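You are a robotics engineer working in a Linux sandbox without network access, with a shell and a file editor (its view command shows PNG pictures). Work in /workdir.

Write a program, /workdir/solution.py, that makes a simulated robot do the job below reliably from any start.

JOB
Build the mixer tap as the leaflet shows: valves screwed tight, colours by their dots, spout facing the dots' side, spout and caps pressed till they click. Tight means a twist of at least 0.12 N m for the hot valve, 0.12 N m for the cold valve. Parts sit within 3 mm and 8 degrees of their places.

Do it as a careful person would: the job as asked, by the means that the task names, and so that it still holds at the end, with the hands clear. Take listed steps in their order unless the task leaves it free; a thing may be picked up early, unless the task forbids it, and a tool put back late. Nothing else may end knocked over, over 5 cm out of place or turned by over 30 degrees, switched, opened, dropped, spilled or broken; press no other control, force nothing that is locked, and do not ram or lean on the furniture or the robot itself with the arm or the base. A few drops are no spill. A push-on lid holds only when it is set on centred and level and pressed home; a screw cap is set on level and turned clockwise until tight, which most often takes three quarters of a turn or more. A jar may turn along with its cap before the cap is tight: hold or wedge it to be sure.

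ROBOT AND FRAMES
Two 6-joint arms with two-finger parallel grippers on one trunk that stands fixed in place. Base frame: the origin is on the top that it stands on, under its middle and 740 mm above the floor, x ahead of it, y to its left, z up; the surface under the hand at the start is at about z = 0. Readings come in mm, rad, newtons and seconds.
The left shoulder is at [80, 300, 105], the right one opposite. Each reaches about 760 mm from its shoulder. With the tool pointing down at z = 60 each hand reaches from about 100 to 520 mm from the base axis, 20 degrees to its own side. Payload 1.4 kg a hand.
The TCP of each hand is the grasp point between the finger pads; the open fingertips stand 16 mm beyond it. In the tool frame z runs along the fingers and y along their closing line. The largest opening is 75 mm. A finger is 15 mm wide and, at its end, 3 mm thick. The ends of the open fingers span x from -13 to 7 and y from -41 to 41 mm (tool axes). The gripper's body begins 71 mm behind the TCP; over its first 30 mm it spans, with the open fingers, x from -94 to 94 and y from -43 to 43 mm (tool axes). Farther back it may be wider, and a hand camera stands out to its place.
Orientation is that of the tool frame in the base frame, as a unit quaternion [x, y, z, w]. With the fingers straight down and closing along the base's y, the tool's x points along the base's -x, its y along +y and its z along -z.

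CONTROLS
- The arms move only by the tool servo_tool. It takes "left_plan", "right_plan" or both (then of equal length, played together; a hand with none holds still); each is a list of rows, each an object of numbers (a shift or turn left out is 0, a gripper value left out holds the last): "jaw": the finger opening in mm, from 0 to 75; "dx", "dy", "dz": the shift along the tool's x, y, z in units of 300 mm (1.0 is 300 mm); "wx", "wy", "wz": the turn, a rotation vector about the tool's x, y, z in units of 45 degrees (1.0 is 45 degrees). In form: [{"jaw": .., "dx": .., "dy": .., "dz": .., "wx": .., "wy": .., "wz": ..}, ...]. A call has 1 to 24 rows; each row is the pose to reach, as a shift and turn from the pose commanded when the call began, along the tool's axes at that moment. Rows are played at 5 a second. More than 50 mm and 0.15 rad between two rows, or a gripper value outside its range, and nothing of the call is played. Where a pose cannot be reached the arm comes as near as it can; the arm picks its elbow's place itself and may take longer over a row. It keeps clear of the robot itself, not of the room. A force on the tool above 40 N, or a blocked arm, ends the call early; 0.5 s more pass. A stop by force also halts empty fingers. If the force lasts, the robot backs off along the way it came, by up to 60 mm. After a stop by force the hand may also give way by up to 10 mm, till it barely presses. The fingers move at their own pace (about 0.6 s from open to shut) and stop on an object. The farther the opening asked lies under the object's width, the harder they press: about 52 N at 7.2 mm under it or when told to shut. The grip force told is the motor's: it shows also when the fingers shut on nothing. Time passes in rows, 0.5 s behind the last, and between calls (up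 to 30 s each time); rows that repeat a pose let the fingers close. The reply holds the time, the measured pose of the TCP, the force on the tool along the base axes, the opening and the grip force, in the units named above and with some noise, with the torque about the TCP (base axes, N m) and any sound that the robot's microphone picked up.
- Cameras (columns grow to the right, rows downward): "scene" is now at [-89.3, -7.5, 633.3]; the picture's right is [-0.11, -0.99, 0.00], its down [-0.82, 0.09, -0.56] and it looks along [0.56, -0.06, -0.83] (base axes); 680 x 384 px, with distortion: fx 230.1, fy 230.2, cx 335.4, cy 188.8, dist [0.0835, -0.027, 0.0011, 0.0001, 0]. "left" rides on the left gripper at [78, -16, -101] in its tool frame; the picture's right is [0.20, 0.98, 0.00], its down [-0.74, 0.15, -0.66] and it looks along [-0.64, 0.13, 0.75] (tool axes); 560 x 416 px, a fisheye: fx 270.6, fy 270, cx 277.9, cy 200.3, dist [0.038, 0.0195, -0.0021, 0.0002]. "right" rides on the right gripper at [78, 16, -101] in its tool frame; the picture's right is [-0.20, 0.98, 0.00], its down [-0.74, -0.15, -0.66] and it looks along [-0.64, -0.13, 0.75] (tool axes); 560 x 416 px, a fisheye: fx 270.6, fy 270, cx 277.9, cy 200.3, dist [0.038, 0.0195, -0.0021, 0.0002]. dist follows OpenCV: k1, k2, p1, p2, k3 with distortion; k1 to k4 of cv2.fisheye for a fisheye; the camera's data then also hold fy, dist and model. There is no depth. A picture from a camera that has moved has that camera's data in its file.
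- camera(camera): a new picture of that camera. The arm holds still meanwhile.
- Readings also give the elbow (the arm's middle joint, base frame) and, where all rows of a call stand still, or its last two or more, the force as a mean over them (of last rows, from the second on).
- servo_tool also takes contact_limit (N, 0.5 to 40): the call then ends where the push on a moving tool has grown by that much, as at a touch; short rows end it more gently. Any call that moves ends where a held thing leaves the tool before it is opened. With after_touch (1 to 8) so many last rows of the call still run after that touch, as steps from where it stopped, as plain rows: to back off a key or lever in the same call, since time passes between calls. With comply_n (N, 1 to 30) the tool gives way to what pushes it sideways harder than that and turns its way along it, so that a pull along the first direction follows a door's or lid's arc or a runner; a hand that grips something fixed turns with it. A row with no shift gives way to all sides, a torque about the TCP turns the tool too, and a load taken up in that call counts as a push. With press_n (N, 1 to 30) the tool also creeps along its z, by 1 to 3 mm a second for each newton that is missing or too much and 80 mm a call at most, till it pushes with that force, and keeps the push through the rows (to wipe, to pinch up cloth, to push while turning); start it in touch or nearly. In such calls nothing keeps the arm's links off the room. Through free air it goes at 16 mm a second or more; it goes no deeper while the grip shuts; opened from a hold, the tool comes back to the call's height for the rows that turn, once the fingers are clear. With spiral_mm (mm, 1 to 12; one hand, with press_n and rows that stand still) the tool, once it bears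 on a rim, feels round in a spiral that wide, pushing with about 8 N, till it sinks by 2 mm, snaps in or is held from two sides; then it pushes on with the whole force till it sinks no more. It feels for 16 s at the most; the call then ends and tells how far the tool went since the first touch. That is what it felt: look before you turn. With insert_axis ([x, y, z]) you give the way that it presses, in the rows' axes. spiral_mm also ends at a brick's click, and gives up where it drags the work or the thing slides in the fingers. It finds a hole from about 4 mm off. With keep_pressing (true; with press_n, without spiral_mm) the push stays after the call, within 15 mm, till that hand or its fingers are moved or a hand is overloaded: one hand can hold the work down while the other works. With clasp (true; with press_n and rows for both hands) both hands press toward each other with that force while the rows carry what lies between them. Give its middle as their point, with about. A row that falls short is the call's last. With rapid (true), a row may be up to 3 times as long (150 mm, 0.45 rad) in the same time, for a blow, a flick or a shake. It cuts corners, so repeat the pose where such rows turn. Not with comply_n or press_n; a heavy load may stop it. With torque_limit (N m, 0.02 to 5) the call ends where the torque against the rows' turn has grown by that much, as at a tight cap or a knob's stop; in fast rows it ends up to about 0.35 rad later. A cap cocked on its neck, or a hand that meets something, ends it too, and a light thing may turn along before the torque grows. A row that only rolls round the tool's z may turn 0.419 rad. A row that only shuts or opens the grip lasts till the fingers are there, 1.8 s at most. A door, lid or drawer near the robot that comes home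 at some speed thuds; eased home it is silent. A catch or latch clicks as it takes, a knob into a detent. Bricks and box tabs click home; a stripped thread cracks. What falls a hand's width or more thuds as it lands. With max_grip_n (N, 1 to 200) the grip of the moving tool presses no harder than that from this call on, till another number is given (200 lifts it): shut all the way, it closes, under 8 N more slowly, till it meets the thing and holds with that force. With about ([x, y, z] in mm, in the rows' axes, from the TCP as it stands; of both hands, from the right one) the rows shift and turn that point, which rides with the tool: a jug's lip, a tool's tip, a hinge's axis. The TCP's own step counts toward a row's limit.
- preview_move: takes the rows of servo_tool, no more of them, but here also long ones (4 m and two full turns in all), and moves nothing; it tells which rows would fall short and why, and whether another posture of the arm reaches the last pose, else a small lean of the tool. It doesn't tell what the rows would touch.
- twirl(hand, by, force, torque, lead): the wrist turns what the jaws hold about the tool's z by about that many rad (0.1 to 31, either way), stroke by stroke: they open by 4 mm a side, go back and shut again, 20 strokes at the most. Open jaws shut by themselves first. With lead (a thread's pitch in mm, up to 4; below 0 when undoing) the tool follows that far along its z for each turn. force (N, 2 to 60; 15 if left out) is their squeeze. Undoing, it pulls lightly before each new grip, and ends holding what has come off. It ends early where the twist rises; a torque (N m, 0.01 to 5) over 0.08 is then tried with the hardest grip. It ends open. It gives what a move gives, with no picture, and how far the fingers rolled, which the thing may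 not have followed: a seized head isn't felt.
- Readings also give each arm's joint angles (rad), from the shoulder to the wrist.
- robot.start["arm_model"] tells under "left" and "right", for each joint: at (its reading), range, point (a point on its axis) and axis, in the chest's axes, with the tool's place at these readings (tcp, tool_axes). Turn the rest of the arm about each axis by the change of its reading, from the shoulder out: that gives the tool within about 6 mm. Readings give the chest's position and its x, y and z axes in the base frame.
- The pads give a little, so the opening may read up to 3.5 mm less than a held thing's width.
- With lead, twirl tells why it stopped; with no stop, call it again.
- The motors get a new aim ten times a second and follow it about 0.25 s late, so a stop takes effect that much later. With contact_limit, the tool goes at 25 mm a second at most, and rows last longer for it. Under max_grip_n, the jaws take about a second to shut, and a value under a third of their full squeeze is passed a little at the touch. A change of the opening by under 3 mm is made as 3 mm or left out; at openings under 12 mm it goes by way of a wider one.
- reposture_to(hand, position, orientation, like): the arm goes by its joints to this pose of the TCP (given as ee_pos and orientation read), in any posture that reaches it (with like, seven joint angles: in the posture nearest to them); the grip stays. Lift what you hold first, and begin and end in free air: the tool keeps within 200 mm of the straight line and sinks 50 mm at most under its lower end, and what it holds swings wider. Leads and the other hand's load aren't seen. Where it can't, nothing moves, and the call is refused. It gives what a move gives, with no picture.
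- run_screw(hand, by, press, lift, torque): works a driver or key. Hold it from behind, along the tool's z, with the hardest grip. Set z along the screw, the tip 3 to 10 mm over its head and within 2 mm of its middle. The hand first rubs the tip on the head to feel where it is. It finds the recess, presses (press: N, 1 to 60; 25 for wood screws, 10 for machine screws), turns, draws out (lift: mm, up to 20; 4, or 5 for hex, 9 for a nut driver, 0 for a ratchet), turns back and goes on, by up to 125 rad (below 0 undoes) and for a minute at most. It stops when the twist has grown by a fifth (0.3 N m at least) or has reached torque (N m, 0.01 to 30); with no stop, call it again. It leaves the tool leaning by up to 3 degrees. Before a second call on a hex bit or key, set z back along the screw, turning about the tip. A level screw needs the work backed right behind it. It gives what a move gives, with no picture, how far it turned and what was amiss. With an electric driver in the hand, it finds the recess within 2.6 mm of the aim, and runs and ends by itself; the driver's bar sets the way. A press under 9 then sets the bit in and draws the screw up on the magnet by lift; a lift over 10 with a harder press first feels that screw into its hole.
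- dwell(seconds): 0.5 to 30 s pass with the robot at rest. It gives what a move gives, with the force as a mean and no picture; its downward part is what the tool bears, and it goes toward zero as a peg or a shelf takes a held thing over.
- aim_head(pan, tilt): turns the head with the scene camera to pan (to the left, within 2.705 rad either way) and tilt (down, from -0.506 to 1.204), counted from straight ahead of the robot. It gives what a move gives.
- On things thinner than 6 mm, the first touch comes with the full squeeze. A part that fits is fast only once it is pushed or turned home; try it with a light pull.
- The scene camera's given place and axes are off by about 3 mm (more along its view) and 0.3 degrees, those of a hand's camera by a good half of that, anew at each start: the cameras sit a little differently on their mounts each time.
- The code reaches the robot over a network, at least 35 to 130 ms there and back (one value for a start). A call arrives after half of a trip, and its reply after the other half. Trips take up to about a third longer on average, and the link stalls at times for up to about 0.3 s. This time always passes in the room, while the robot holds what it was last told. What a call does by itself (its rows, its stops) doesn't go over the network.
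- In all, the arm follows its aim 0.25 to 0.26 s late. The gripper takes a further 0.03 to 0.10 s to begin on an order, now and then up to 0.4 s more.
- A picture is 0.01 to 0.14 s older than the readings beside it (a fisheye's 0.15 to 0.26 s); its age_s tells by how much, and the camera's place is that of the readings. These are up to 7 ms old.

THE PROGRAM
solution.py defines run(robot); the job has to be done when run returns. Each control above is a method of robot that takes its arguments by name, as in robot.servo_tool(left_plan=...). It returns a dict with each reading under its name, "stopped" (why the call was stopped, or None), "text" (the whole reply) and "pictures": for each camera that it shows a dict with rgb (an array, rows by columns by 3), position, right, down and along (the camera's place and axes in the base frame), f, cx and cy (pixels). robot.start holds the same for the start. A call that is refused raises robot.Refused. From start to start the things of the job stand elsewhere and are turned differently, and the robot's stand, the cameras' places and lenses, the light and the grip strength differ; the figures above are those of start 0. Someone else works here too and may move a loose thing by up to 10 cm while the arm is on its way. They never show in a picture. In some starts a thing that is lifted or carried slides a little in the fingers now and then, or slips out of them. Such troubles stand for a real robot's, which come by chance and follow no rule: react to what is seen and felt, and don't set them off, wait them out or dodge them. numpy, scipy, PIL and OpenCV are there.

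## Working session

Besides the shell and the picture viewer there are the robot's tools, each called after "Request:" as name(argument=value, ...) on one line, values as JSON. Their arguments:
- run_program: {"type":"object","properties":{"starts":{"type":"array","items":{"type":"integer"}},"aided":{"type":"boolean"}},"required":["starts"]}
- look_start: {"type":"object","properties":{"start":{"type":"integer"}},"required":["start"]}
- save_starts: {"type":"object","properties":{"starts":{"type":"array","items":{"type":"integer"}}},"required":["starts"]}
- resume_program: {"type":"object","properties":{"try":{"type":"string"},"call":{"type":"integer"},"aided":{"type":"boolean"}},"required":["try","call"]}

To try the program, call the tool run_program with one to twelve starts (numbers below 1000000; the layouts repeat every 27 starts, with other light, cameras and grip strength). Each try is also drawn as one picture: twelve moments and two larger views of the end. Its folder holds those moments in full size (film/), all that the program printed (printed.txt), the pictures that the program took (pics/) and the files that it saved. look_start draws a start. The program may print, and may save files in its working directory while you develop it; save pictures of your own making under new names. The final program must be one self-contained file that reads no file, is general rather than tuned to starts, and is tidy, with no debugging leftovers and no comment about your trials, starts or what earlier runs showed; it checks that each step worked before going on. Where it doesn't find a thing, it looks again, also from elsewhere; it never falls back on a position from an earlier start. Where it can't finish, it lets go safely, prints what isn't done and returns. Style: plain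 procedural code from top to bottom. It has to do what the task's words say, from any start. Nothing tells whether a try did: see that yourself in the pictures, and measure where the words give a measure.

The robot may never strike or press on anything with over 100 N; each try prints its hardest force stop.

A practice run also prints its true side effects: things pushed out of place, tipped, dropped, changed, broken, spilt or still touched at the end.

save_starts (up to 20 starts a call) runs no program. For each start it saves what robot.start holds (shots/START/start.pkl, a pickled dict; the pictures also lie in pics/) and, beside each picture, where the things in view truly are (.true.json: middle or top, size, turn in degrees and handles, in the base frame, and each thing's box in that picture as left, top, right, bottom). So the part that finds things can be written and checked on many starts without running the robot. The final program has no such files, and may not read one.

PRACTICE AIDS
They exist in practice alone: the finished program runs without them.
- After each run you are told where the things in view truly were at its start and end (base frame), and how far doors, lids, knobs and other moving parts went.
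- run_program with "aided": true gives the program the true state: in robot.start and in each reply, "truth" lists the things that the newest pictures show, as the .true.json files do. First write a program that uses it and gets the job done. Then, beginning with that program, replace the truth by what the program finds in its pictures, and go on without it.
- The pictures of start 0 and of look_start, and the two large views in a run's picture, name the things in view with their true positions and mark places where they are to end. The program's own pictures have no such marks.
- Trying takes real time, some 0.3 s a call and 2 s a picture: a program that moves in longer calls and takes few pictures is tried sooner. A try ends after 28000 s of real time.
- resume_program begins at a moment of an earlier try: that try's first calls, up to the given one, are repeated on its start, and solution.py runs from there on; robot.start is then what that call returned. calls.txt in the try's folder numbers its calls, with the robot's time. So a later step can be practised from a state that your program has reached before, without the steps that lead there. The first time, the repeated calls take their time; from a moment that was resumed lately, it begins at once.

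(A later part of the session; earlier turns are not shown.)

```bash
cd /workdir; cat src/k_handle.py src/g_outline.py
```

```text
# ------------------------------------------------------------------ taking up and letting go

GRIP = {"valve": 200, "cover": 30, "handle": 200, "cap": 200, "spout": 200}
PRESS = 4


def refit(picture, part):
    """Measures a loose part anew where it is expected. False if it doesn't show there."""
    kind, pose = part["kind"], part["pose"]
    cov = doubt(pose, middle(kind, pose), [6, 6, 2], [3, 3, 5] if kind == "valve" else [1, 1, 5])
    if kind == "spout":
        cov = doubt(pose, pose[0], [2, 2, 1], [0.5, 0.5, 1])
    fit = seek_outline(picture, kind, part["side"], pose, cov, table_solids(part), 8 if kind == "spout" else 20, 4)
    if fit["share"] > LEAST_SHARE[kind] and fit["support"] > 15 and (kind != "spout" or fit["strain"] < 12):
        part["pose"] = fit["pose"]
        return True
    return False


def grip_doubt(hand, slide, pivot):
    """Covariance of a held part that may have slid and pivoted between the pads by so much."""
    tool = tool_pose(hand)
    return doubt(held_pose(hand), tool[0] + tool[1] @ PAD, np.array([1, 0.25, 1]) * slide, np.array([0.4, 1, 0.4]) * pivot, tool[1])


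def measure_held(hand, picture, cov, blur=0, over=(np.zeros(3), np.eye(3))):
    """Corrects how the held part sits in the fingers, and returns the doubt left in that; None if it doesn't show.

    over: how the picture shows the surroundings shifted from where they are thought to be."""
    part, pose = ARM[hand]["held"], chain(over, held_pose(hand))
    for spread, reach in ((cov, 10), (cov + grip_doubt(hand, 6, 7), 26)):
        better = refine(picture, part["kind"], part["side"], pose, spread, blur, table_solids(), reach)
        if better:
            part["in_hand"] = chain(inverse(tool_pose(hand)), chain(inverse(over), better[0]))
            return better[1]
        if picture["camera"] != hand and part["kind"] != "spout":
            break
    return None


def holding(hand):
    """Whether the part is still between the fingers. If it isn't, it will be searched for under the hand."""
    held = ARM[hand]["held"]
    if held and set_jaw(hand, 0, GRIP[held["kind"]]) < 3:
        ARM[hand]["held"] = None
        forget(held)
        search_again(tool_pose(hand)[0] * FLAT)
    return ARM[hand]["held"] is not None


def still_there(part, hand):
    """Looks once more before a part is touched, and measures it anew if it shows well enough for that."""
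    picture, before = photograph(hand), part["pose"]
    note_fixtures(picture)
    shown = in_view(picture, load_balls(part["kind"], before)[:, :3], 400).mean() > 0.45
    there = (part.get("in_stand") or shown) and refit(picture, part) or part.get("in_stand") or not shown
    found = part["pose"]
    note_parts(picture)
    if there:
        part["pose"] = found
    else:
        part["range"] = 999
        search_again(before[0])
    return there and any(part is other for other in WORLD["parts"])


def close_in(hand, tool):
    """Brings the open fingers to a grasp along their own direction. False if something holds them off."""
    return settle(hand, backed(tool, 22), 1) and (lower(hand, tool, 6, -tool[1][:, 2], 8) or length(tool_pose(hand)[0] - tool[0]) < 4)


def pick_up(part, plan):
    """Goes near a part, looks again, and takes it if it is still there. True when it is in the hand."""
    hand, kind, planned = plan["hand"], part["kind"], part["pose"]
    if not (park(OTHER[hand]) and reach(hand, backed(plan["tool"], plan["back"]), plan["jaw"]) and still_there(part, hand)):
        return False
    found = part["pose"]
    tool = chain(found, chain(inverse(planned), plan["tool"]))
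    q, room = joints_for(hand, tool)
    if (length(tool[0] - plan["tool"][0]) > 14 or length(turn_vector(found[1] @ planned[1].T)) > 0.25 or room < 0
            or clearance(hand, q, plan["jaw"], obstacles(hand))[0, 1] < -1):
        return False
    if close_in(hand, tool):
        narrowest, widest = (4, 50) if "spot" in plan else (plan["width"] - 6, plan["width"] + 4)
        if kind == "spout":
            narrowest, widest = plan["width"] - 1.8, plan["width"] + 1.8
        if narrowest < set_jaw(hand, 0, GRIP[kind]) < widest or kind == "handle" and abs(opening(hand) - plan["width"]) < 4:
            part.update(pose=None, in_hand=plan["in_hand"], gripped=plan["in_hand"],
                        width=max(plan["width"], opening(hand)), in_stand=False)
            ARM[hand]["held"] = part
            slide(hand, shifted(tool, plan["lift"] * UP), step=6)
            if holding(hand):
                measure_held(hand, photograph(hand), grip_doubt(hand, 2, 3))
            return ARM[hand]["held"] is not None
    ARM[hand]["barred"].append(q)
    set_jaw(hand, plan["jaw"])
    slide(hand, backed(tool, plan["back"]), fresh=True)
    part["range"] = 0 if part.get("in_stand") else 999
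    return False


def drag(part, plan):
    """Goes near a part, looks again, sets the shut fingertips down lightly and draws them along the planned way."""
    hand, planned = plan["hand"], part["pose"]
    if not (park(OTHER[hand]) and reach(hand, shifted(plan["tool"], 26 * UP), 0) and still_there(part, hand)):
        return
    shift = chain(part["pose"], chain(inverse(planned), plan["tool"]))[0] - plan["tool"][0]
    tool = shifted(plan["tool"], shift)
    if length(shift) < 12 and settle(hand, shifted(tool, 8 * UP), 1):
        lower(hand, tool, patience=9)
        going = bear_down(hand, PRESS, np.zeros(3))
        for step in np.diff(plan["way"], axis=0):
            going = going and tool_pose(hand)[0][2] > tool[0][2] - 9 and bear_down(hand, PRESS, step)
        part["pose"] = plan["end"] if going else part["pose"]
    nudge(hand, 15 * UP, 8)
    slide(hand, shifted(tool_pose(hand), 15 * UP), fresh=True)
    part["range"] = 999


def let_go(hand, pose):
    """Opens the fingers and draws them back from the part, which now lies at this pose."""
    part, tool = ARM[hand]["held"], tool_pose(hand)
    set_jaw(hand, min(opening(hand) + 14, part["width"] + 12))
    ARM[hand]["held"] = None
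    part["pose"] = pose
    slide(hand, backed(tool, 25), step=8, fresh=True)


def lower(hand, pose, step=3.0, up=UP, patience=3.5, guided=False):
    """Lowers the tool to a pose in short steps; False if it is held up. Unless guided, it is steered at each step."""
    lag = 0
    while lag < patience:
        above = (tool_pose(hand)[0] - pose[0]) @ up
        if above < 0.6:
            return True
        down = min(above, step)
        if not (nudge(hand, -down * up) if guided else slide(hand, shifted(pose, (above - down) * up), fresh=True)):
            return False
        lag = max(0, lag + max(down, 1.5) - above + (tool_pose(hand)[0] - pose[0]) @ up)
    return False


def put_down(hand, spot):
    """Lays the held part on a spot of the table."""
    part = ARM[hand]["held"]
    tool = chain(spot, inverse(part["gripped"]))
    if not (reach(hand, shifted(tool, 30 * UP)) and holding(hand)):
        return False
    picture = photograph(hand)
    measure_held(hand, picture, grip_doubt(hand, 2, 3))
    note_parts(picture)
    balls = load_balls(part["kind"], chain(tool, part["in_hand"]))
    if min((solid_distance(shape, balls[:, :3]) - balls[:, 3]).min() for shape in table_solids()) < 8:
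        return False
    tool = shifted(tool, (0.5 - (balls[:, 2] - balls[:, 3]).min()) * UP)
    settle(hand, shifted(tool, 8 * UP), 2)
    lower(hand, tool)
    let_go(hand, spot)
    part["range"] = 999
    return True


def set_aside(hand):
    """Lays the held part on the nearest bare spot where it can be let go, as it lay when it was taken."""
    for _ in range(4):
        if not holding(hand):
            return
        part = ARM[hand]["held"]
        poses = spot_poses(part["kind"], part["lay"])
        score = rate_places(hand, part["kind"], part["gripped"], part["width"], poses, 30, obstacles(hand), True)
        score -= length(poses[0] - tool_pose(hand)[0]) / 300 + RANDOM.random(len(score)) / 3
        if score.max() > -50 and put_down(hand, some(poses, score.argmax())):
            return


# ------------------------------------------------------------------ outlines

# An outline is a table of rows: point, tangent, outward direction, and the kind of step the picture shows there.
PLAIN, WARM, RED, BLUE, DARK = range(5)
COLOUR = {"hot": RED, "cold": BLUE, None: PLAIN}
# The share of an outline that has to lie on edges, and the distance over the error across and along a view.
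LEAST_SHARE = {"valve": 0.36, "cover": 0.38, "handle": 0.45, "cap": 0.6, "spout": 0.36, "block": 0.5, "stand": 0.45}
SHARPNESS = np.array([700.0, 700.0, 100.0])
# Profiles of the round parts: pairs of height and radius, from the foot up.
PROFILES = {
    "thread": [(0, 0), (0, 8), (1, 8.75), (18.5, 8.75)],
    "nut": [(19, 8.75), (19, 12.5), (21, 12.5), (34, 11.8), (34, 6.5)],
    "collar": [(34.5, 6.5), (45.8, 6.5), (45.8, 3)],
    "stem": [(46.5, 3), (68.5, 3), (70, 2), (70, 0)],
    "cover": [(0, 0), (0, 18.3), (16, 18.3), (22, 15.5), (26, 9.5), (26, 6.8)],
    "hub": [(0, 0), (0, 11), (17, 11), (17, 4.2)],
    "spoke": [(13, 3.6), (23, 5), (27, 4.8), (28.5, 3.5), (28.5, 0)],
    "cap": [(0, 0), (0, 9.3), (9.8, 9.3), (12.3, 5), (12.3, 0)],
    "spigot": [(0, 0), (0, 10), (17.5, 10)],
    "bulb": [(18, 10), (18, 15.9), (27, 15.9), (34.5, 9)],
    "outlet": [(77, 0), (77, 10.8), (94, 10.8), (94, 9)],
}


def outline(P, tangent, outward, kind):
    return np.column_stack([P, np.broadcast_to(tangent, P.shape), np.broadcast_to(outward, P.shape), np.full(len(P), kind)])


def straight(a, b, outward, kind, gap):
    count = max(1, int(length(b - a) / gap + 0.5))
    return outline(a + (np.arange(count)[:, None] + 0.5) / count * (b - a), unit(b - a), outward, kind)


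def ring(centre, radius, kind, gap=2.5):
    outward = circle(1, 0, max(10, int(2 * np.pi * radius / gap)))
    return outline(centre + radius * outward, np.cross(UP, outward), outward, kind)


def box_outline(eye, centre, half, kind):
    rows, axis = [], np.eye(3)
    for i, j, k in ((0, 1, 2), (1, 2, 0), (2, 0, 1)):
        for a, b in ((1, 1), (1, -1), (-1, 1), (-1, -1)):
            if (a * (eye - centre)[i] > half[i]) != (b * (eye - centre)[j] > half[j]):
                middle = centre + a * half[i] * axis[i] + b * half[j] * axis[j]
                rows.append(straight(middle - half[k] * axis[k], middle + half[k] * axis[k], a * axis[i] + b * axis[j], kind, 5))
    return np.vstack(rows)


def lathe(eye, profile, kind, pose=(np.zeros(3), np.eye(3)), gap=1.6):
    """The contour of a round body as seen from the eye."""
    eye = (eye - pose[0]) @ pose[1]
    profile, rows = np.array(profile, float), [np.zeros((0, 10))]
    normals = unit(np.diff(profile, axis=0) * [1, -1])
    for (z, r), (z2, r2), (out, up) in zip(profile, profile[1:], normals):
        cosine = (r * out - up * (eye[2] - z)) / (out * np.hypot(*eye[:2]) + 1e-9)
        for angle in np.arctan2(eye[1], eye[0]) + np.arccos([cosine] if abs(cosine) < 1 else []) * np.array([[1], [-1]]):
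            for way in rot(2, angle)[:, :, 0]:
                rows.append(straight(r * way + z * UP, r2 * way + z2 * UP, out * way + up * UP, kind, gap))
    for (z, r), below, above in zip(profile[1:], normals, normals[1:]):
        edge = ring(z * UP, r, kind, gap)
        faces = [normal[0] * edge[:, 6:9] + normal[1] * UP for normal in (below, above)]
        facing = [((eye - edge[:, :3]) * face).sum(1) > 0 for face in faces]
        edge[:, 6:9] = faces[0] + faces[1]
        rows.append(edge[(facing[0] != facing[1]) & (below[0] * above[1] > below[1] * above[0])])
    rows = np.vstack(rows)
    return np.c_[pose[0] + rows[:, :3] @ pose[1].T, rows[:, 3:6] @ pose[1].T, rows[:, 6:9] @ pose[1].T, rows[:, 9]]


def outline_of(kind, side, eye):
    """What a thing shows of its edges, in its own frame, to an eye given in that frame."""
    if kind == "board":
        rows = [box_outline(eye, 7.5 * UP, [134.5, 54.4, 7.5], WARM)]
        rows += [ring(np.array([x, -40.8, 15]), 9.85, colour) for x, colour in ((-75, RED), (75, BLUE))]
        rows += [ring(screw, 3.85, PLAIN) for screw in patch([-122.2, 122.2], [-42, 42], 15.5)]
        rows += [ring(np.array([x, 0, SOCKET_TOP]), r, PLAIN, 3.5) for x in SOCKET_X.values() for r in (19.05, 9.7 if x else 10.5)]
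    elif kind == "block":
        rows = [box_outline(eye, 13 * UP, [75, 30, 13], WARM)] + [ring(np.array([x, 0, 26]), 10.5, DARK) for x in BLOCK_HOLES]
    elif kind == "stand":
        rows = [box_outline(eye, centre, half, WARM) for centre, half, _, _ in SOLIDS["stand"][:2]]
        rows += [lathe(eye, [(8, 8), (80, 8)], WARM, (SPOUT_ARC[-1] * FLAT, np.eye(3)), 4)]
    elif kind == "valve":
        rows = [lathe(eye, PROFILES[name], WARM) for name in ("thread", "nut", "stem")]
        rows += [lathe(eye, PROFILES["collar"], COLOUR[side])]
    elif kind == "handle":
        rows = [lathe(eye, PROFILES["spoke"], PLAIN, (8.5 * UP, rot(2, a) @ rot(1, np.pi / 2))) for a in YAWS[::6]]
        rows += [lathe(eye, PROFILES["hub"], PLAIN), ring(17 * UP, 4.2, DARK, 1.6)]
    elif kind == "spout":
        line = np.vstack([SPOUT_LINE[:1], SPOUT_ARC, SPOUT_LINE[-1:] + 18 * UP])
        rows = [lathe(eye, [(0, 9), (length(b - a), 9)], PLAIN, (a, turn_onto(UP, b - a)), 3) for a, b in zip(line, line[1:])]
        rows += [lathe(eye, PROFILES["spigot"], WARM, gap=1.2), lathe(eye, PROFILES["bulb"], PLAIN)]
        rows += [lathe(eye, PROFILES["outlet"], PLAIN, (SPOUT_ARC[-1] * FLAT, np.eye(3)))]
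    elif kind == "cover":
        rows = [lathe(eye, PROFILES["cover"], PLAIN), ring(26 * UP, 6.8, DARK, 0.8)]
    else:
        rows = [lathe(eye, PROFILES["cap"], COLOUR[side], gap=1.2)]
    return np.vstack(rows)


def edge_response(picture, uv, normal, kind, width=0.6):
    """The strength of the step across each outline point, where it is of the kind expected."""
    inner, outer = (sample(picture["image"], uv + sign * width * normal, cv2.INTER_CUBIC) for sign in (-1, 1))
    step = length(inner - outer)
    a, b = uv - (width + 1.4) * normal, uv + (width + 1.4) * normal
    warm, red = (sample(picture[name], a) - sample(picture[name], b) for name in ("warm", "red"))
    gate = np.select([kind == WARM, kind == RED, kind == BLUE, kind == DARK],
                     [warm / 0.08, red / 0.1, -warm / 0.1, (outer - inner).sum(-1) / (step + 1e-6)], 1.0)
    return step * np.clip(gate, 0, 1) * usable(picture, a) * usable(picture, b)


def visible_outline(picture, kind, side, pose, others):
    """Points, pixels, outward normals in the picture and kinds of those outline points that the camera can see."""
    rows = outline_of(kind, side, (picture["eye"] - pose[0]) @ pose[1])
    P = pose[0] + rows[:, :3] @ pose[1].T
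    uv = project(picture, P)
    along, outward = (project(picture, P + 0.05 * rows[:, i:i + 3] @ pose[1].T) - uv for i in (3, 6))
    normal = unit(along[:, ::-1] * [-1, 1])
    normal *= np.where((normal * outward).sum(1) < 0, -1, 1)[:, None]
    seen = usable(picture, uv + 2 * normal) & usable(picture, uv - 2 * normal) & (length(along) > 0.01)
    core = [(c, np.maximum(half - 0.5, 0), R, max(r - 1.6, 0)) for c, half, R, r in moved(SOLIDS[kind], pose)]
    seen[seen] = ~hidden(picture["eye"], P[seen], core + others)
    return P[seen], uv[seen], normal[seen], rows[seen, 9]


def nudged(pose, change):
    return pose[0] + change[:3], turn(change[3:]) @ pose[1]


def carried(cov, arm):
    """A covariance of shifts and turns about one point, told about a point this far from it."""
    spread = np.block([[np.eye(3), -np.cross(np.eye(3), arm)], [np.zeros((3, 3)), np.eye(3)]])
    return spread @ cov @ spread.T


def doubt(pose, pivot, shifts, turns, axes=np.eye(3)):
    """Covariance of a pose that may be shifted along, and turned about, axes through a pivot. Turns in degrees."""
    spread = np.kron(np.eye(2), axes) * np.r_[np.broadcast_to(shifts, 3), np.radians(np.broadcast_to(turns, 3))]
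    return carried(spread @ spread.T, pose[0] - pivot)


def fit_outline(picture, kind, side, pose, cov, others, change=np.zeros(6), reaches=(6, 4, 2.5, 1.5, 1.5)):
    """Moves a pose, as far as its covariance allows, till the thing's outline lies on the picture's edges."""
    prior = np.linalg.inv(cov)
    for reach in reaches:
        now = nudged(pose, change)
        P, uv, normal, kinds = visible_outline(picture, kind, side, now, others)
        if len(P) < 8:
            return dict(pose=pose, support=0, share=0, strain=0, merit=-99)
        steps, i = np.arange(-reach - 0.5, reach + 0.6, 0.25), np.arange(len(P))
        response = edge_response(picture, uv[:, None] + steps[:, None] * normal[:, None], normal[:, None], kinds[:, None])
        inner = response[:, 1:-1]
        peaks = inner * ((inner >= response[:, :-2]) & (inner > response[:, 2:]))
        j = (np.sqrt(peaks) * np.exp(-0.5 * (steps[1:-1] / reach) ** 2)).argmax(1)
        a, b, c = response[i, j], response[i, j + 1], response[i, j + 2]
        offset = steps[j + 1] + 0.125 * np.clip((a - c) / np.minimum(a - 2 * b + c, -1e-9), -1, 1)
        weight = ramp(peaks[i, j], 0.04, 0.19)
        slope = np.stack([((project(picture, P + 0.05 * e) - uv) * normal).sum(1) / 0.05 for e in np.eye(3)], 1)
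        J = np.c_[slope, np.cross(P - now[0], slope)]
        step, scale = np.zeros(6), max(0.5, reach / 3.5)
        for _ in range(6):
            w = 0.25 * weight / (1 + ((offset - J @ step) / scale) ** 2) ** 1.5 / scale ** 2
            info = J.T @ (J * w[:, None])
            step = np.linalg.solve(info + prior, J.T @ (w * offset) - prior @ change)
        change = np.r_[change[:3] + step[:3], turn_vector(turn(step[3:]) @ turn(change[3:]))]
    support, strain = (weight * np.exp(-0.5 * ((offset - J @ step) / 0.7) ** 2)).sum(), change @ prior @ change
    return dict(pose=nudged(pose, change), change=change, info=info, cov=np.linalg.inv(info + prior), support=support,
                share=support / len(P), strain=strain, merit=support - 0.35 * len(P) - strain / 2)


def seek_outline(picture, kind, side, pose, cov, others, reach, count=3):
    """Fits an outline from the few shifts in the picture, up to reach pixels, at which it lies best on edges."""
    P, uv, normal, kinds = visible_outline(picture, kind, side, pose, others)
    if len(P) < 8:
        return fit_outline(picture, kind, side, pose, cov, others)
    P, uv, normal, kinds = (values[::len(P) // 130 + 1] for values in (P, uv, normal, kinds))
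    shifts = np.stack(np.meshgrid(*[np.arange(-reach, reach + 0.1, 2.0)] * 2), -1)
    response = np.minimum(edge_response(picture, uv + shifts[:, :, None], normal, kinds, 1.5), 0.5)
    score = (response @ np.where(kinds == PLAIN, 0.4, 1)).astype(np.float32)
    peaks = score >= cv2.dilate(score, np.ones((5, 5)))
    slope = np.stack([(project(picture, P + 0.05 * e) - uv) / 0.05 for e in np.eye(3)], -1)
    J = np.concatenate([slope, np.cross((P - pose[0])[:, None], slope)], -1).mean(0)
    gain = cov @ J.T @ np.linalg.inv(J @ cov @ J.T + np.eye(2))
    fits = [fit_outline(picture, kind, side, pose, cov, others, gain @ shift)
            for shift in shifts[peaks][np.argsort(-score[peaks])[:count]]]
    return max(fits, key=lambda fit: fit["merit"])


def refine(picture, kind, side, pose, cov, blur, others, reach):
    """A pose and its covariance, bettered by a picture whose own errors have the covariance blur. None if it doesn't show."""
    way = pose[0] - picture["eye"]
    blur = blur + doubt(pose, pose[0], length(way) / SHARPNESS, 0.3, turn_onto(UP, way))
    fit = seek_outline(picture, kind, side, pose, cov + blur, others, reach)
    if fit["share"] < LEAST_SHARE[kind] or fit["support"] < 8 or fit["strain"] > 16:
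        return None
    gain = cov @ np.linalg.inv(cov + blur)
    return nudged(pose, gain @ fit["change"]), cov - gain @ (cov + blur - fit["cov"]) @ gain.T
```

```bash
cd /workdir; cat src/j_find.py; cat dbg.py dbg_end.py sp.py summ.py fl.sh
```

```text
# ------------------------------------------------------------------ finding the loose parts

MIDDLE_Z = {"valve": 35.0, "cover": 13.0, "handle": 8.5, "cap": 6.0, "spout": 60.0}
CLOSE = 310.0
VALVE_SECTION = np.array([(1, 8.75), (10, 8.75), (20, 12.5), (34, 10.7), (46, 6.5), (52, 3), (58, 3), (64, 3), (69, 3)])


def middle(kind, pose):
    return pose[0] + MIDDLE_Z[kind] * pose[1][:, 2]


def loose_parts(kind=None, side=None):
    return [part for part in WORLD["parts"] if part["pose"] and not part["seated"]
            and kind in (None, part["kind"]) and (side is None or part["side"] in (None, side))]


def low_parts():
    return [part for part in loose_parts() if part["kind"] != "spout"]


def forget(part):
    WORLD["parts"] = [other for other in WORLD["parts"] if other is not part]


def lying_valve(place):
    """A valve at rest with its middle over a place: on the table, or leaning on a fixture under one end."""
    along, radius = VALVE_SECTION.T
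    P = place[0] + (along - 35)[:, None] * place[1][:, 0] + 3 * UP
    low = [shape for shape in table_solids(*WORLD["parts"]) if shape[0][2] < 14]
    z = radius + np.max([(solid_distance(shape, P) < 0) * 2 * shape[0][2] for shape in low], 0)
    lines = [np.polyfit(along[[i, j]], z[[i, j]], 1) for i in range(3) for j in range(3, len(z))]
    line = max(lines, key=lambda line: np.polyval(line, 26))
    axes = place[1] @ rot(1, np.arccos(np.clip(line[0], -0.7, 0.7)))
    return place[0] + np.polyval(line, 35) * UP - 35 * axes[:, 2], axes


def valve_side(picture, pose):
    """Hot or cold by the colour of a valve's collar; None if neither shows."""
    P = pose[0] + np.vstack([circle(4.8, z, 8) for z in (38, 42, 46)]) @ pose[1].T
    red, blue = (evidence([picture], P, colour).mean() for colour in ("red", "blue"))
    return None if max(red, blue) < -0.55 else "hot" if red > blue else "cold"


def in_view(picture, P, far):
    """Which points the picture shows from no farther than this and not at a flat angle."""
    way = picture["eye"] - P
    seen = usable(picture, project(picture, P)) & (length(way) < far) & (unit(way)[:, 2] > 0.25)
    seen[seen] = ~hidden(picture["eye"], P[seen], table_solids(*low_parts()) + POST + arm_mount(picture["camera"])[:1])
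    return seen


def well_shown(picture, kind, pose, far):
    P = load_balls(kind, pose)[:, :3]
    return usable(picture, project(picture, P)).mean() > 0.7 and in_view(picture, P, far).mean() > 0.4


def guesses(picture):
    """Kinds, sides and poses of what may be parts in a picture."""
    solids = table_solids(*low_parts(), *(WORLD["fixtures"][name] for name in WORLD["fixtures"] if "wall" in name))
    bare = cover_solids(picture, solids + held_solids() + PLATES + POST[:2], 1.0)
    centre = (picture["eye"] + 130 * picture["axes"][:, 2]) * FLAT
    found = []
    if "block" in WORLD["fixtures"]:
        found += [("valve", None, chain(WORLD["fixtures"]["block"], (np.array([x, 0, HOLE_FLOOR]), np.eye(3)))) for x in BLOCK_HOLES]
    for name in ("hot valve", "cold valve", "handle", "cover", "hot cap", "cold cap"):
        side, kind = name.split() if " " in name else (None, name)
        for score, place in locate([bare], name, centre, 330, 2.5, count=3 if side else 5):
            if score > 0.25 and kind == "valve":
                place = locate([bare], name, place[0], 6, 1, yaw_of(place[1]) + np.radians(np.arange(-12, 13, 2)))[0][1]
                found += [(kind, side, lying_valve((place[0], rot(2, aside) @ place[1]))) for aside in (-0.1, 0, 0.1)]
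            elif score > 0.25:
                found.append((kind, side, place))
    return [guess for guess in found if well_shown(picture, guess[0], guess[2], 450)]


def has_bore(picture, pose):
    """Whether a cover's top shows as a dark hole with a lighter rim all round."""
    hole, rim = (sample(picture["image"], project(picture, pose[0] + circle(r, z, 12) @ pose[1].T)).mean(1) for r, z in ((3.5, 26), (9.5, 25)))
    return np.percentile(rim, 10) > 0.25 + 1.5 * np.percentile(hole, 70)


def recognise(picture):
    """The loose parts whose outlines a picture from a hand shows."""
    others, fits, found = table_solids(*low_parts()) + held_solids(), [], []
    for kind, side, pose in guesses(picture):
        fit = seek_outline(picture, kind, side, pose, doubt(pose, middle(kind, pose), [4, 4, 1], [1, 1, 5]), others, 6, 2)
        if kind == "valve":
            side = valve_side(picture, fit["pose"])
        if (fit["share"] > LEAST_SHARE[kind] and fit["support"] > 22 and (kind != "valve" or side)
                and (kind != "cover" or has_bore(picture, fit["pose"]))):
            fits.append((kind, side, fit))
    for kind, side, fit in sorted(fits, key=lambda row: -row[2]["merit"] - {"valve": 30, "cover": 20}.get(row[0], 0)):
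        centre = middle(kind, fit["pose"])
        if all(solid_distance(shape, centre) > 6 for part in found for shape in moved(SOLIDS[part["kind"]], part["pose"])):
            found.append(dict(kind=kind, side=side, pose=fit["pose"], seated=False, range=length(centre - picture["eye"])))
    return found


def nearest_turn(kind, pose, like):
    """Of the poses in which a part looks the same, the one turned most like another."""
    axes = pose[1] @ rot(2, SYMMETRY[kind])
    return pose[0], axes[np.argmax((axes * like[1]).sum((1, 2)))]


def note_parts(picture):
    """Brings what is known of the loose parts up to date."""
    shown = []
    for new in recognise(picture):
        centre = middle(new["kind"], new["pose"])
        same = [part for part in loose_parts(new["kind"], new["side"]) if length(middle(part["kind"], part["pose"]) - centre) < 25]
        if not same:
            WORLD["parts"].append(new)
        elif new["range"] < max(same[0]["range"], 230):
            same[0].update(new, pose=nearest_turn(new["kind"], new["pose"], same[0]["pose"]))
        shown.append(same[0] if same else new)
    for part in low_parts():
        P = middle(part["kind"], part["pose"]) + circle(5, 0, 6)
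        if not any(part is other for other in shown) and in_view(picture, P, 400).all() and evidence([picture], P, "table").mean() > 0.6:
            forget(part)
    corners = (WORLD["unseen"][:, None] + circle(30, 8, 4)).reshape(-1, 3)
    WORLD["unseen"] = WORLD["unseen"][~in_view(picture, corners, 360).reshape(-1, 4).all(1)]


def note_fixtures(picture):
    """Looks for the valve block if it is still missing, and measures it and the spout's stand better."""
    fixtures, doubts = WORLD["fixtures"], WORLD["doubts"]
    if "block" not in fixtures:
        find_fixture(without([picture], "board", "stand", "leaflet"), "block", YAWS[:7:6], 0.6)
    for name, pose in [(name, fixtures[name]) for name in ("block", "stand") if name in fixtures]:
        cov = doubts.get(name, doubt(pose, pose[0], [7, 7, 0.01], [0.01, 0.01, 1.5]))
        if length(pose[0] - picture["eye"]) < 520 and in_view(picture, pose[0] + circle(26, 30, 8), 520).mean() > 0.5:
            blur = doubt(pose, picture["eye"], 1.5, 0.4)
            better = refine(picture, name, None, pose, cov, blur, table_solids(pose) + held_solids(), 16)
            if better:
                fixtures[name], doubts[name] = better
    for part in loose_parts("spout"):
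        if part["in_stand"]:
            part["pose"] = shifted(fixtures["stand"], HOLE_FLOOR * UP)


def take_note(picture):
    note_fixtures(picture)
    note_parts(picture)
    return picture


def look_at(target, near, far, *without):
    """A picture of a point from whichever free hand gets a view of it, or None."""
    for hand in sorted(SIDE, key=lambda hand: length(target - arm_foot(hand))):
        if ARM[hand]["calibrated"] and not ARM[hand]["held"] and park(OTHER[hand]):
            q, score = view_options(hand, target, near, far, *without)
            if any(travel(hand, q[k], 75) for k in np.argsort(-score)[:2]):
                return take_note(photograph(hand))
    return None


def inspect(part):
    """Looks at a part from close by, and forgets it if it isn't there."""
    target = middle(part["kind"], part["pose"])
    for near, far in ((150, 240), (200, CLOSE - 10)):
        part["range"] = 999
        look_at(target, near, far, part)
        if part["range"] < CLOSE or not any(part is other for other in WORLD["parts"]):
            return
    forget(part)


def search_again(centre):
    """Counts the whole table as unseen, to be searched outward from a point."""
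    cells = WORLD["cells"]
    free = np.min([solid_distance(shape, cells + 10 * UP) for shape in table_solids(*WORLD["parts"]) + POST], 0) > 0
    near = np.min([length(cells - arm_foot(hand)) for hand in SIDE], 0) < 800
    WORLD["unseen"] = cells[free & near][np.argsort(length(cells[free & near] - centre))]


def find_parts(kind, side, count):
    """Loose parts of a kind, each seen from close by. Searches the table till there are that many."""
    while True:
        sure = [part for part in loose_parts(kind, side) if part["range"] < CLOSE]
        unsure = [part for part in loose_parts(kind, side) if part["range"] >= CLOSE]
        if len(sure) >= count or not (unsure or len(WORLD["unseen"])):
            return sure
        if unsure:
            inspect(min(unsure, key=lambda part: part["range"]))
        else:
            cell, WORLD["unseen"] = WORLD["unseen"][0], WORLD["unseen"][1:]
            if not look_at(cell, 240, 330):
                WORLD["unseen"] = WORLD["unseen"][length(WORLD["unseen"] - cell) > 75]


def survey_parts():
    """Calibrates both arms on the board, then finds every part. False if neither arm could be calibrated."""
    WORLD["parts"].append(dict(kind="spout", side=None, pose=shifted(WORLD["fixtures"]["stand"], HOLE_FLOOR * UP),
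                               seated=False, in_stand=True, range=0))
    pictures = []
    for hand in SIDE:
        park(OTHER[hand])
        pictures += calibrate(hand)
    pictures = [picture for picture in pictures if ARM[picture["camera"]]["calibrated"]]
    search_again(WORLD["board"][0])
    for note in (place_camera, note_fixtures, note_parts):
        for picture in pictures:
            note(picture)
    if pictures:
        for kind, side in dict.fromkeys((kind, side if kind in ("valve", "cap") else None) for kind, side in STEPS):
            find_parts(kind, side, 2 if kind in ("cover", "handle") else 1)
    WORLD["clutter"] = 26.0
    return bool(pictures)


import pickle,time,traceback,os
np.set_printoptions(precision=1,suppress=True,linewidth=170)
KINDS={'valve cover':'cover','cross handle':'handle','hot valve':'valve','cold valve':'valve','index cap':'cap','spout':'spout'}
SHOTS=[]; TRUTH={'calls':0,'depth':0,'tag':[]}
def log(*a):
    with open('log.txt','a') as f: print('%4d'%TRUTH['calls'],' '*TRUTH['depth'],*a,file=f)
def state():
    return dict(now={k:v for k,v in NOW.items() if k not in('robot','pictures','heard','arm_model')},call=TRUTH['calls'],
        arm={h:dict(ARM[h],held=ARM[h]['held'] and dict(ARM[h]['held']),barred=list(ARM[h]['barred'])) for h in SIDE},world=dict(WORLD,fixtures=dict(WORLD['fixtures']),parts=[dict(p) for p in WORLD['parts']],board_views=[]))
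_photograph=photograph
def photograph(camera):
    p=_photograph(camera); d=dict(NOW['pictures'][camera]); d['jpg']=cv2.imencode('.png',d.pop('rgb'))[1]
    with open('shots.pkl','ab') as f: pickle.dump(dict(state(),camera=camera,data=d,tag='/'.join(TRUTH['tag'])),f)
    return p
_call=call
def call(name,**k):
    TRUTH['calls']+=1; r=_call(name,**k); t=r['text']
    if r['stopped'] or 'out of reach' in t: log('STOP',r['stopped'],[l[:200] for l in t.split('\n') if 'out of reach' in l] or (t[:200] if r['stopped']=='refused' else ''))
    if 'press_n' in k: log('PRESS',('spiral' if 'spiral_mm' in k else k['press_n']),where([h for h in SIDE if h+'_plan' in k][0]),[l[:200] for l in t.split('\n') if not l.startswith(('left','right','chest','head','t:','truth'))])
    for l in t.split('\n'):
        if any(w in l.lower() for w in('sound','click','thud','crack','heard')): log('SOUND',l[:200])
    return r
def brief(v):
        if 'share' in v and 'merit' in v: return 'fit %.2f/%d'%(v['share'],v['support'])
        if 'way' in v: return 'plan %s drag s%.1f g%.1f tool %s lean %d y_z %.2f shift %s'%(v['hand'],v['score'],v['gain'],v['tool'][0],np.degrees(np.arccos(-v['tool'][1][2,2])),v['tool'][1][2,1],v['way'][-1])
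        if 'tool' in v: return 'plan %s w%d j%d s%.1f tool %s lean %d%s'%(v['hand'],v['width'],v['jaw'],v['score'],v['tool'][0],np.degrees(np.arccos(-v['tool'][1][2,2])),' spot %s'%v['spot'][0] if 'spot' in v else '')
        if 'kind' in v: return '%s %s %s'%(v['side'] or '',v['kind'],brief(v['pose']))
        return 'pic' if 'camera' in v else 'dict'
    if isinstance(v,tuple) and len(v)==2 and isinstance(v[1],np.ndarray) and v[1].shape==(3,3): return '%s t%.0f'%(v[0],np.degrees(tilt_of(v[1])))
    if isinstance(v,(list,tuple)): return '['+', '.join(brief(x) for x in v[:6])+']'
    return '%.2f'%v if isinstance(v,float) else str(v)
def traced(name,enter=False,extra=None):
    fn=globals()[name]
    def w(*a,**k):
        s=' '.join(brief(x) for x in a)
        if enter: log(name,s)
        TRUTH['depth']+=1; TRUTH['tag'].append(name)
        try: r=fn(*a,**k)
        finally: TRUTH['depth']-=1; TRUTH['tag'].pop()
        log(name if enter else name+' '+s,'->',brief(r),extra(*a) if extra else ''); return r
    globals()[name]=w
_set_jaw=set_jaw
def set_jaw(hand,jaw,force=200):
    w=_set_jaw(hand,jaw,force)
    if jaw==0 and 'screw_down' not in TRUTH['tag']: log('grip %.1f'%w,where(hand))
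    return w
def true_of(kind): return [(t['centre'],t['yaw'],t['tilt']) for t in NOW.get('truth',[]) if KINDS.get(t['name'])==kind]
def held_note(pic):
    h=ARM[pic['camera']]['held']; d=chain(inverse(h['gripped']),h['in_hand']); G=h['gripped'][1]
    return 'shift %s turn %s'%(h['in_hand'][0]+h['in_hand'][1][:,2]*10-h['gripped'][0]-G[:,2]*10,np.degrees(G@turn_vector(d[1])))
def where(hand,*a):
    return 'at %s F %s w %.1f'%(tool_pose(hand)[0],np.array(NOW[hand+'_ft_force']),opening(hand))
for n in('mount','square_up','take_again','press_again','drag','pick_up','put_down','put_in_place','screw_down','inspect','feed'): traced(n,True)
for n in('survey_station','survey_parts','plan_for','refit','off_seat','stroke_plan','look_at'): traced(n)
traced('calibrate',extra=lambda h:(ARM[h]['calibrated'],np.degrees(ARM[h]['fix'][:6])))
def tnote(h):
    k=ARM[h]['held'] and ARM[h]['held']['kind']; b=WORLD['board']
    return ['%s y%d t%d'%(chain(inverse(b),(np.array(c),np.eye(3)))[0],(y-np.degrees(yaw_of(b[1]))+180)%360-180,t) for c,y,t in true_of(k or 'spout') if length((np.array(c)-tool_pose(h)[0])*FLAT)<70]
_watch=watch
def watch(h,p,m):
    r=_watch(h,p,m); log('watch ->',r,'eye %s'%chain(inverse(WORLD['board']),true_camera(OTHER[h],joints(OTHER[h])))[0].round()); return r
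_observe=observe
def observe(h,camera,board,cov):
    r=_observe(h,camera,board,cov); l=chain(inverse(board),held_pose(h))
    log('observe','own' if h==camera else 'oth','->','None' if r is None else 'sd %.1f'%least_sure(r)[0],TRUTH['b'],'foot',l[0],'t%.1f y%.1f'%(np.degrees(tilt_of(l[1])),np.degrees(yaw_of(l[1]))),*tnote(h)); return r
_measure_held=measure_held
def measure_held(h,pic,*a):
    g=ARM[h]['held']['in_hand']; r=_measure_held(h,pic,*a); n=ARM[h]['held']['in_hand']
    if 'feed' not in TRUTH['tag']: log('measure_held ->',r is not None,'shift',n[0]-g[0],'turn',np.degrees(turn_vector(n[1]@g[1].T)))
    return r
traced('lower',extra=where); traced('press_home',True,extra=where); traced('face_front',True,extra=lambda h,p:tnote(h))
_board_in=board_in
def board_in(pic):
    r=_board_in(pic); TRUTH['b']='b?' if r[0] is WORLD['board'] else 'b%.1f'%least_sure(carried(r[1],61*UP))[0]; return r
_send=send
def send(hand,*a,**k):
    r=_send(hand,*a,**k)
    if TRUTH['tag'][-1:]==['press_home']: log('push',where(hand),'turn',np.degrees(turn_vector(read_pose(hand)[1]@ARM[hand]['aim'][1].T)) if ARM[hand]['aim'] else '')
    return r
_mount=mount
def mount(*a):
    with open('state_%s_%s.pkl'%(a[0],a[1] if len(a)<3 else 'loose'),'wb') as f: pickle.dump((ARM,WORLD,TRUTH['calls']),f)
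    log('parts',[brief(p) for p in loose_parts()]); return _mount(*a)
def resume(robot,path,step):
    A,W,c=pickle.load(open('/workdir/runs/%s/state_%s_%s.pkl'%(path,*step),'rb')); NOW.update(robot.start,robot=robot); ARM.update(A); WORLD.update(W); TRUTH['calls']=c
    if 'left_ee_pos' not in NOW: call('dwell',seconds=.5)
    return STEPS[STEPS.index(step):]
def resume_at(robot,path,call_no):
    with open('/workdir/runs/%s/shots.pkl'%path,'rb') as f:
        while True:
            s=pickle.load(f)
            if s['call']>=call_no: break
    assert s['call']==call_no,s['call']
    NOW.update(robot.start,robot=robot); ARM.update(s['arm']); WORLD.update(s['world']); TRUTH['calls']=call_no
    for h in SIDE:
        if ARM[h]['held']: ARM[h]['held']=[p for p in WORLD['parts'] if p['pose'] is None][0]
    if 'left_ee_pos' not in NOW: call('dwell',seconds=.5)
_nudge=nudge
def nudge(hand,shift,*a,**k):
    if TRUTH['tag'][-1:]==['feed']: log('nudge_up')
    return _nudge(hand,shift,*a,**k)
_run=run
def run(robot):
    try: _run(robot)
    except Exception: log(traceback.format_exc()); print(traceback.format_exc()[-600:])
    log('cpu',time.process_time())
def run(robot):
    global find_parts
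    NOW.update(robot.start, robot=robot)
    note_mounts(robot.start)
    for hand in SIDE: raise_arm(hand)
    fp=find_parts; find_parts=lambda *a:[]
    survey_station() and survey_parts()
    find_parts=fp; WORLD['clutter']=55.
    for kind,side in STEPS[:-1]:
        WORLD['parts'].append(dict(kind=kind,side=side,seated=True,range=0,pose=chain(WORLD['board'],(np.array([SOCKET_X[side],0,SEAT_Z[kind]]),np.eye(3)))))
    log('stand',chain(inverse(WORLD['board']),WORLD['fixtures']['stand'])[0])
    print(mount('spout',None))
    for hand in SIDE: set_aside(hand); park(hand)
import sys,glob,re
fz=0
for d in sorted(sum([glob.glob('/workdir/runs/'+a+'*') for a in sys.argv[1:]],[]),key=lambda d:(d.split('/')[-1][:3],int(d.split('start')[1]))):
    try: L=open(d+'/log.txt').read().split('\n')
    except Exception: print(d,'no log'); continue
    out=[]; cur=None; head=[]
    for l in L:
        t=l[5:].strip(); n=l[:4].strip()
        if t.startswith('mount ->'): cur.append('' if 'True' in t else 'FAILED'); continue
        if t.startswith('mount '): cur=[n+':'+'-'.join(w[:2] for w in t.split()[1:])]; out.append(cur); continue
        c=cur if cur is not None else head
        if t.startswith('calibrate') and 'False' in t: c.append('NOCAL')
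        elif t.startswith('survey') and 'False' in t: c.append('NOSURVEY')
        elif t.startswith('plan_for'): c.append('NOPLAN' if 'None]' in t.split('->')[1][-8:] else t.split('plan ')[1][0].upper()+('~' if 'spot' in t else ''))
        elif t.startswith('STOP'): c.append('' if 'torque' in t or 'it sank' in t else 'reach@'+n if 'out of reach' in t else 'STOP@%s(%s)'%(n,re.sub(r'.*hand\): ','',t)[:40]))
        elif t.startswith('SOUND'): c.append(t[13:])
        elif t.startswith('PRESS'): c.append('p'+t.split()[1])
        elif t.startswith('look_at'): c.append('o' if 'pic' in t else 'x')
        elif t.startswith('lower') and 'False' in t: c.append('held@'+n if ' 6 [' in t or l.startswith('    ') and 0 else '')
        elif t.startswith('nudge_up'): c.append('miss@'+n)
        elif t.startswith('board None'): c.append('b?')
        elif t.startswith('measure_held') and 'False' in t: c.append('h?')
        elif t.startswith('off_seat'): v=t.split('->')[1].strip(' []').split(','); c.append('z'+v[0][:4]+('/%.0f'%(57.3*float(v[1])) if len(v)>1 and ('handle' in t or 'spout' in t) else ''))
        elif t.startswith('square_up') and '->' not in t: cur=[n+':sq-'+t.split()[1][:2]]; out.append(cur)
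        elif t.startswith('square_up'): pass
        elif t.startswith('observe'): c.append(('h?' if ' own ' in t else 'c?') if '-> None' in t else '')
        elif t.startswith('push'): fz=max(globals().get('fz',0),float(t.split('F [')[1].split(']')[0].split()[2]))
        elif t.startswith('press_home'): c.append('F%d'%fz if '->' in t else ''); fz=0
        elif t.startswith('face_front'): c.append('true'+t.split(' y')[-1][:7].strip("']") if '->' in t else '')
        elif t.startswith('watch'): c.append('w' if '-> True' in t else 'nw')
        elif re.search(r'-> (False|None)',t) and not t.startswith(('set_aside','inspect','drag')): c.append(t.split()[0]+'!'+n)
        elif t.startswith(('drag','press_again','take_again')) and '->' not in t: c.append(t.split()[0]+'@'+n)
        elif 'Error' in l: c.append(l[:100])
        elif t.startswith('cpu'): head.append('calls %s cpu %d'%(n,float(t.split()[1])))
    f=lambda c:re.sub(r'\b([ox])( \1)+\b',lambda m:m[1]+str(len(m[0])//2+1),' '.join(w for w in c if w))
    print(d.split('/')[-1],f(head),'|',' | '.join(f(c) for c in out))
#!/bin/sh
# fl.sh run from to
awk -v a=$2 -v b=$3 '$1>=a && $1<=b' runs/$1/log.txt | grep -v "measure_held pic -> True\|  grip " | sed 's/cross_check pic \[[^]]*\] t[0-9]* ->/cc/; s/  */ /g' | cut -c1-${4:-150}
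```

```bash
cd /workdir; for s in 8 19; do grep -n "push\|press_home\|lower" runs/042_start$s/log.txt | sed 's/  */ /g' | cut -c1-140 | awk 'NR%2==0' | head -42; echo; done
```

```text
28: 92 lower right [ 376.5 -234.2 140.7] t103 -> True at [ 376.6 -233.9 141.1] F [-0.1 2.8 1.6] w 18.1
34: 102 press_home right spout [ 383.9 -240.7 43. ] t0
46: 118 push at [ 376.3 -235.9 123.7] F [0.3 1.9 4.1] w 18.1 turn [-1.1 -0.5 -0.2]
48: 120 push at [ 376.9 -237.4 123. ] F [-1.1 4.5 7.5] w 18.1 turn [-1.5 -1.5 -1. ]
50: 122 push at [ 376.9 -237.2 122.2] F [-2. 3. 8.5] w 18.1 turn [-1.9 -2.8 -1.6]
52: 124 push at [ 376.7 -237.1 121.8] F [-2.6 -0.6 9.8] w 18.1 turn [-2.4 -3.8 -2.4]
54: 126 push at [ 377. -238.1 121.1] F [-4. 1. 14.2] w 18.1 turn [-2.8 -5.1 -3.1]
56: 128 push at [ 377. -239. 120.4] F [-2.3 2.9 15. ] w 18.1 turn [-2.8 -6.7 -4. ]
58: 130 push at [ 377. -238.9 119.3] F [-3.3 1. 17.1] w 18.1 turn [-3.3 -7.6 -4.6]
60: 132 push at [ 376.5 -239.7 117.5] F [-2.1 2.4 18.8] w 18.1 turn [-3.7 -8.6 -5.1]
62: 134 push at [ 376.1 -239.5 116.3] F [-1. -1. 20.3] w 18.1 turn [-4.6 -9.6 -6.1]
65: 136 push at [ 374.5 -238.5 113.7] F [-2.2 4.4 23.1] w 18.2 turn [-5.4 -9.3 -5.6]
67: 138 push at [ 375.3 -236.2 119.1] F [ 2.5 -0.7 14.5] w 18.2 turn [-4.6 -8. -4.8]
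69: 140 push at [ 375.7 -234.2 120.4] F [ 3.4 -3.8 10.1] w 18.1 turn [-3.6 -5.9 -3.8]
71: 142 push at [ 376.2 -234.3 120.7] F [1. 2.8 9.4] w 18.1 turn [-2.6 -4.2 -3. ]
73: 144 push at [ 376.6 -233.8 120.9] F [ 1.1 -0.8 5.2] w 18.1 turn [-2.3 -3.1 -2.5]
75: 145 press_home -> None at [ 376.6 -233.6 121.2] F [ 5.8 -0.2 4.7] w 18.1

24: 86 lower right [254. 249.2 148.5] t102 -> True at [253.8 248.9 148.6] F [-0.2 -0.4 0.1] w 17.9
34: 104 lower right [253.9 249.9 147. ] t101 -> False at [253.2 250.9 148.7] F [-0.2 -2.9 -2.1] w 17.9
40: 113 press_home right spout [252.9 261. 43. ] t0
45: 116 push at [252.6 251.2 131.2] F [-1. -1.9 2.9] w 17.9 turn [ 0.7 -0.1 0.3]
47: 118 push at [251.5 252.6 130.7] F [-1.5 -5.3 2.2] w 17.9 turn [ 1.8 -0.4 0.5]
49: 120 push at [251.5 252.8 130.3] F [-1.4 -4.9 2.6] w 17.9 turn [ 2.9 -0.8 0.6]
51: 122 push at [251.8 252.4 130.5] F [-1.6 -2.3 2.1] w 17.9 turn [ 4.2 -1.4 0.5]
53: 124 push at [253.2 252. 129.5] F [-1.6 -3.8 4.8] w 17.9 turn [ 4.9 -1.7 0.3]
55: 126 push at [252.9 251.9 129.4] F [ 0.2 -1.4 4.6] w 17.9 turn [ 5.8 -1.9 0.3]
57: 128 push at [251.1 252.5 128.8] F [-0.2 -1.3 6.9] w 17.9 turn [ 6.8 -2.3 0.9]
59: 130 push at [250.3 252.7 128.3] F [ 1.1 -0.5 7.1] w 17.9 turn [ 7.7 -2.6 0.9]
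61: 132 push at [251. 253. 127.5] F [-1.4 -3.2 9.2] w 17.9 turn [ 8.4 -2.8 0.8]
63: 134 push at [250.1 253.1 127.2] F [-0.1 -2.8 9.5] w 17.9 turn [ 9.4 -3.3 0.9]
65: 136 push at [250. 253.3 126. ] F [-1.9 -5.3 10.9] w 17.9 turn [10.2 -3.6 0.9]
67: 138 push at [250.4 252.4 125.1] F [-1. -2.7 11.7] w 17.9 turn [11.3 -4. 0.9]
69: 140 push at [250.3 253.2 124.3] F [-2.2 -3.2 12.2] w 17.9 turn [12.2 -4.5 1.1]
71: 142 push at [249.7 253.7 123.6] F [-0.2 -3.9 14.7] w 17.9 turn [13.1 -4.6 1.2]
73: 144 push at [249.9 253.5 123.3] F [-0.2 -2.4 13.9] w 17.9 turn [14.4 -5. 1.4]
75: 146 push at [250.2 251.7 125.7] F [ 1.3 1.5 10.3] w 17.9 turn [12.9 -5. 0.9]
77: 148 push at [251. 250.6 126.6] F [0.2 1.5 7.9] w 17.9 turn [11.4 -5. 0.7]
79: 150 push at [251.2 249.7 127.4] F [1.8 2.6 4.8] w 17.9 turn [10.3 -4.8 0.4]
84: 161 lower right [254.9 252.8 128.1] t105 6 [ 0.2 -0.9 0.3] 8 -> True at [254.8 252.3 126.9] F [1.3 0.9 0.4] w 44.1
91: 163 push at [253.7 253.3 126.4] F [0.3 0.3 1.4] w 17.9 turn [ 0. 0.2 -0. ]
93: 165 push at [253.8 253.8 125.5] F [-1.2 -3.4 4.5] w 17.9 turn [0.6 0.1 0.3]
95: 167 push at [252.9 254.1 125.2] F [-0.3 -5.1 3.9] w 17.9 turn [ 1.8 -0.3 0.8]
97: 169 push at [252.8 254.1 124.9] F [ 0.6 -0.3 5.3] w 17.9 turn [ 2.8 -0.6 0.5]
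99: 171 push at [253.1 253.6 124.5] F [-0.6 -1.9 5.1] w 17.9 turn [ 3.9 -1.2 1. ]
101: 173 push at [252.5 253.8 124. ] F [ 0.5 -0.2 8.3] w 17.9 turn [ 5. -1.7 1.3]
103: 175 push at [252.3 254. 123.4] F [ 0.1 -0.9 8.7] w 17.9 turn [ 5.7 -2.1 1.4]
105: 177 push at [252.1 254. 122.8] F [-1.3 -3. 8.8] w 17.9 turn [ 6.7 -2.4 1.7]
107: 179 push at [251.3 254.3 122.1] F [ 0.2 -2.4 11.6] w 17.9 turn [ 7.8 -2.9 2. ]
109: 181 push at [251.3 255. 120.9] F [-1.6 -5.9 12.6] w 17.9 turn [ 8.5 -2.6 1.9]
111: 183 push at [250.6 254.1 120.3] F [ 0.1 -2.9 13.1] w 17.9 turn [ 9.4 -3.2 2.4]
114: 185 push at [250.6 252.8 119. ] F [ 0.3 -8.9 15.5] w 17.9 turn [10.5 -3.2 2.5]
116: 187 push at [252.9 250.5 120.7] F [1.1 0.3 8.9] w 17.9 turn [ 9.1 -3.2 1.5]
118: 189 push at [255.1 250. 121.7] F [-1.5 1.5 8.9] w 17.9 turn [ 7.8 -3.2 0.7]
120: 190 press_home -> None at [255.4 250.1 122.4] F [0.7 5.3 3.9] w 17.9
```

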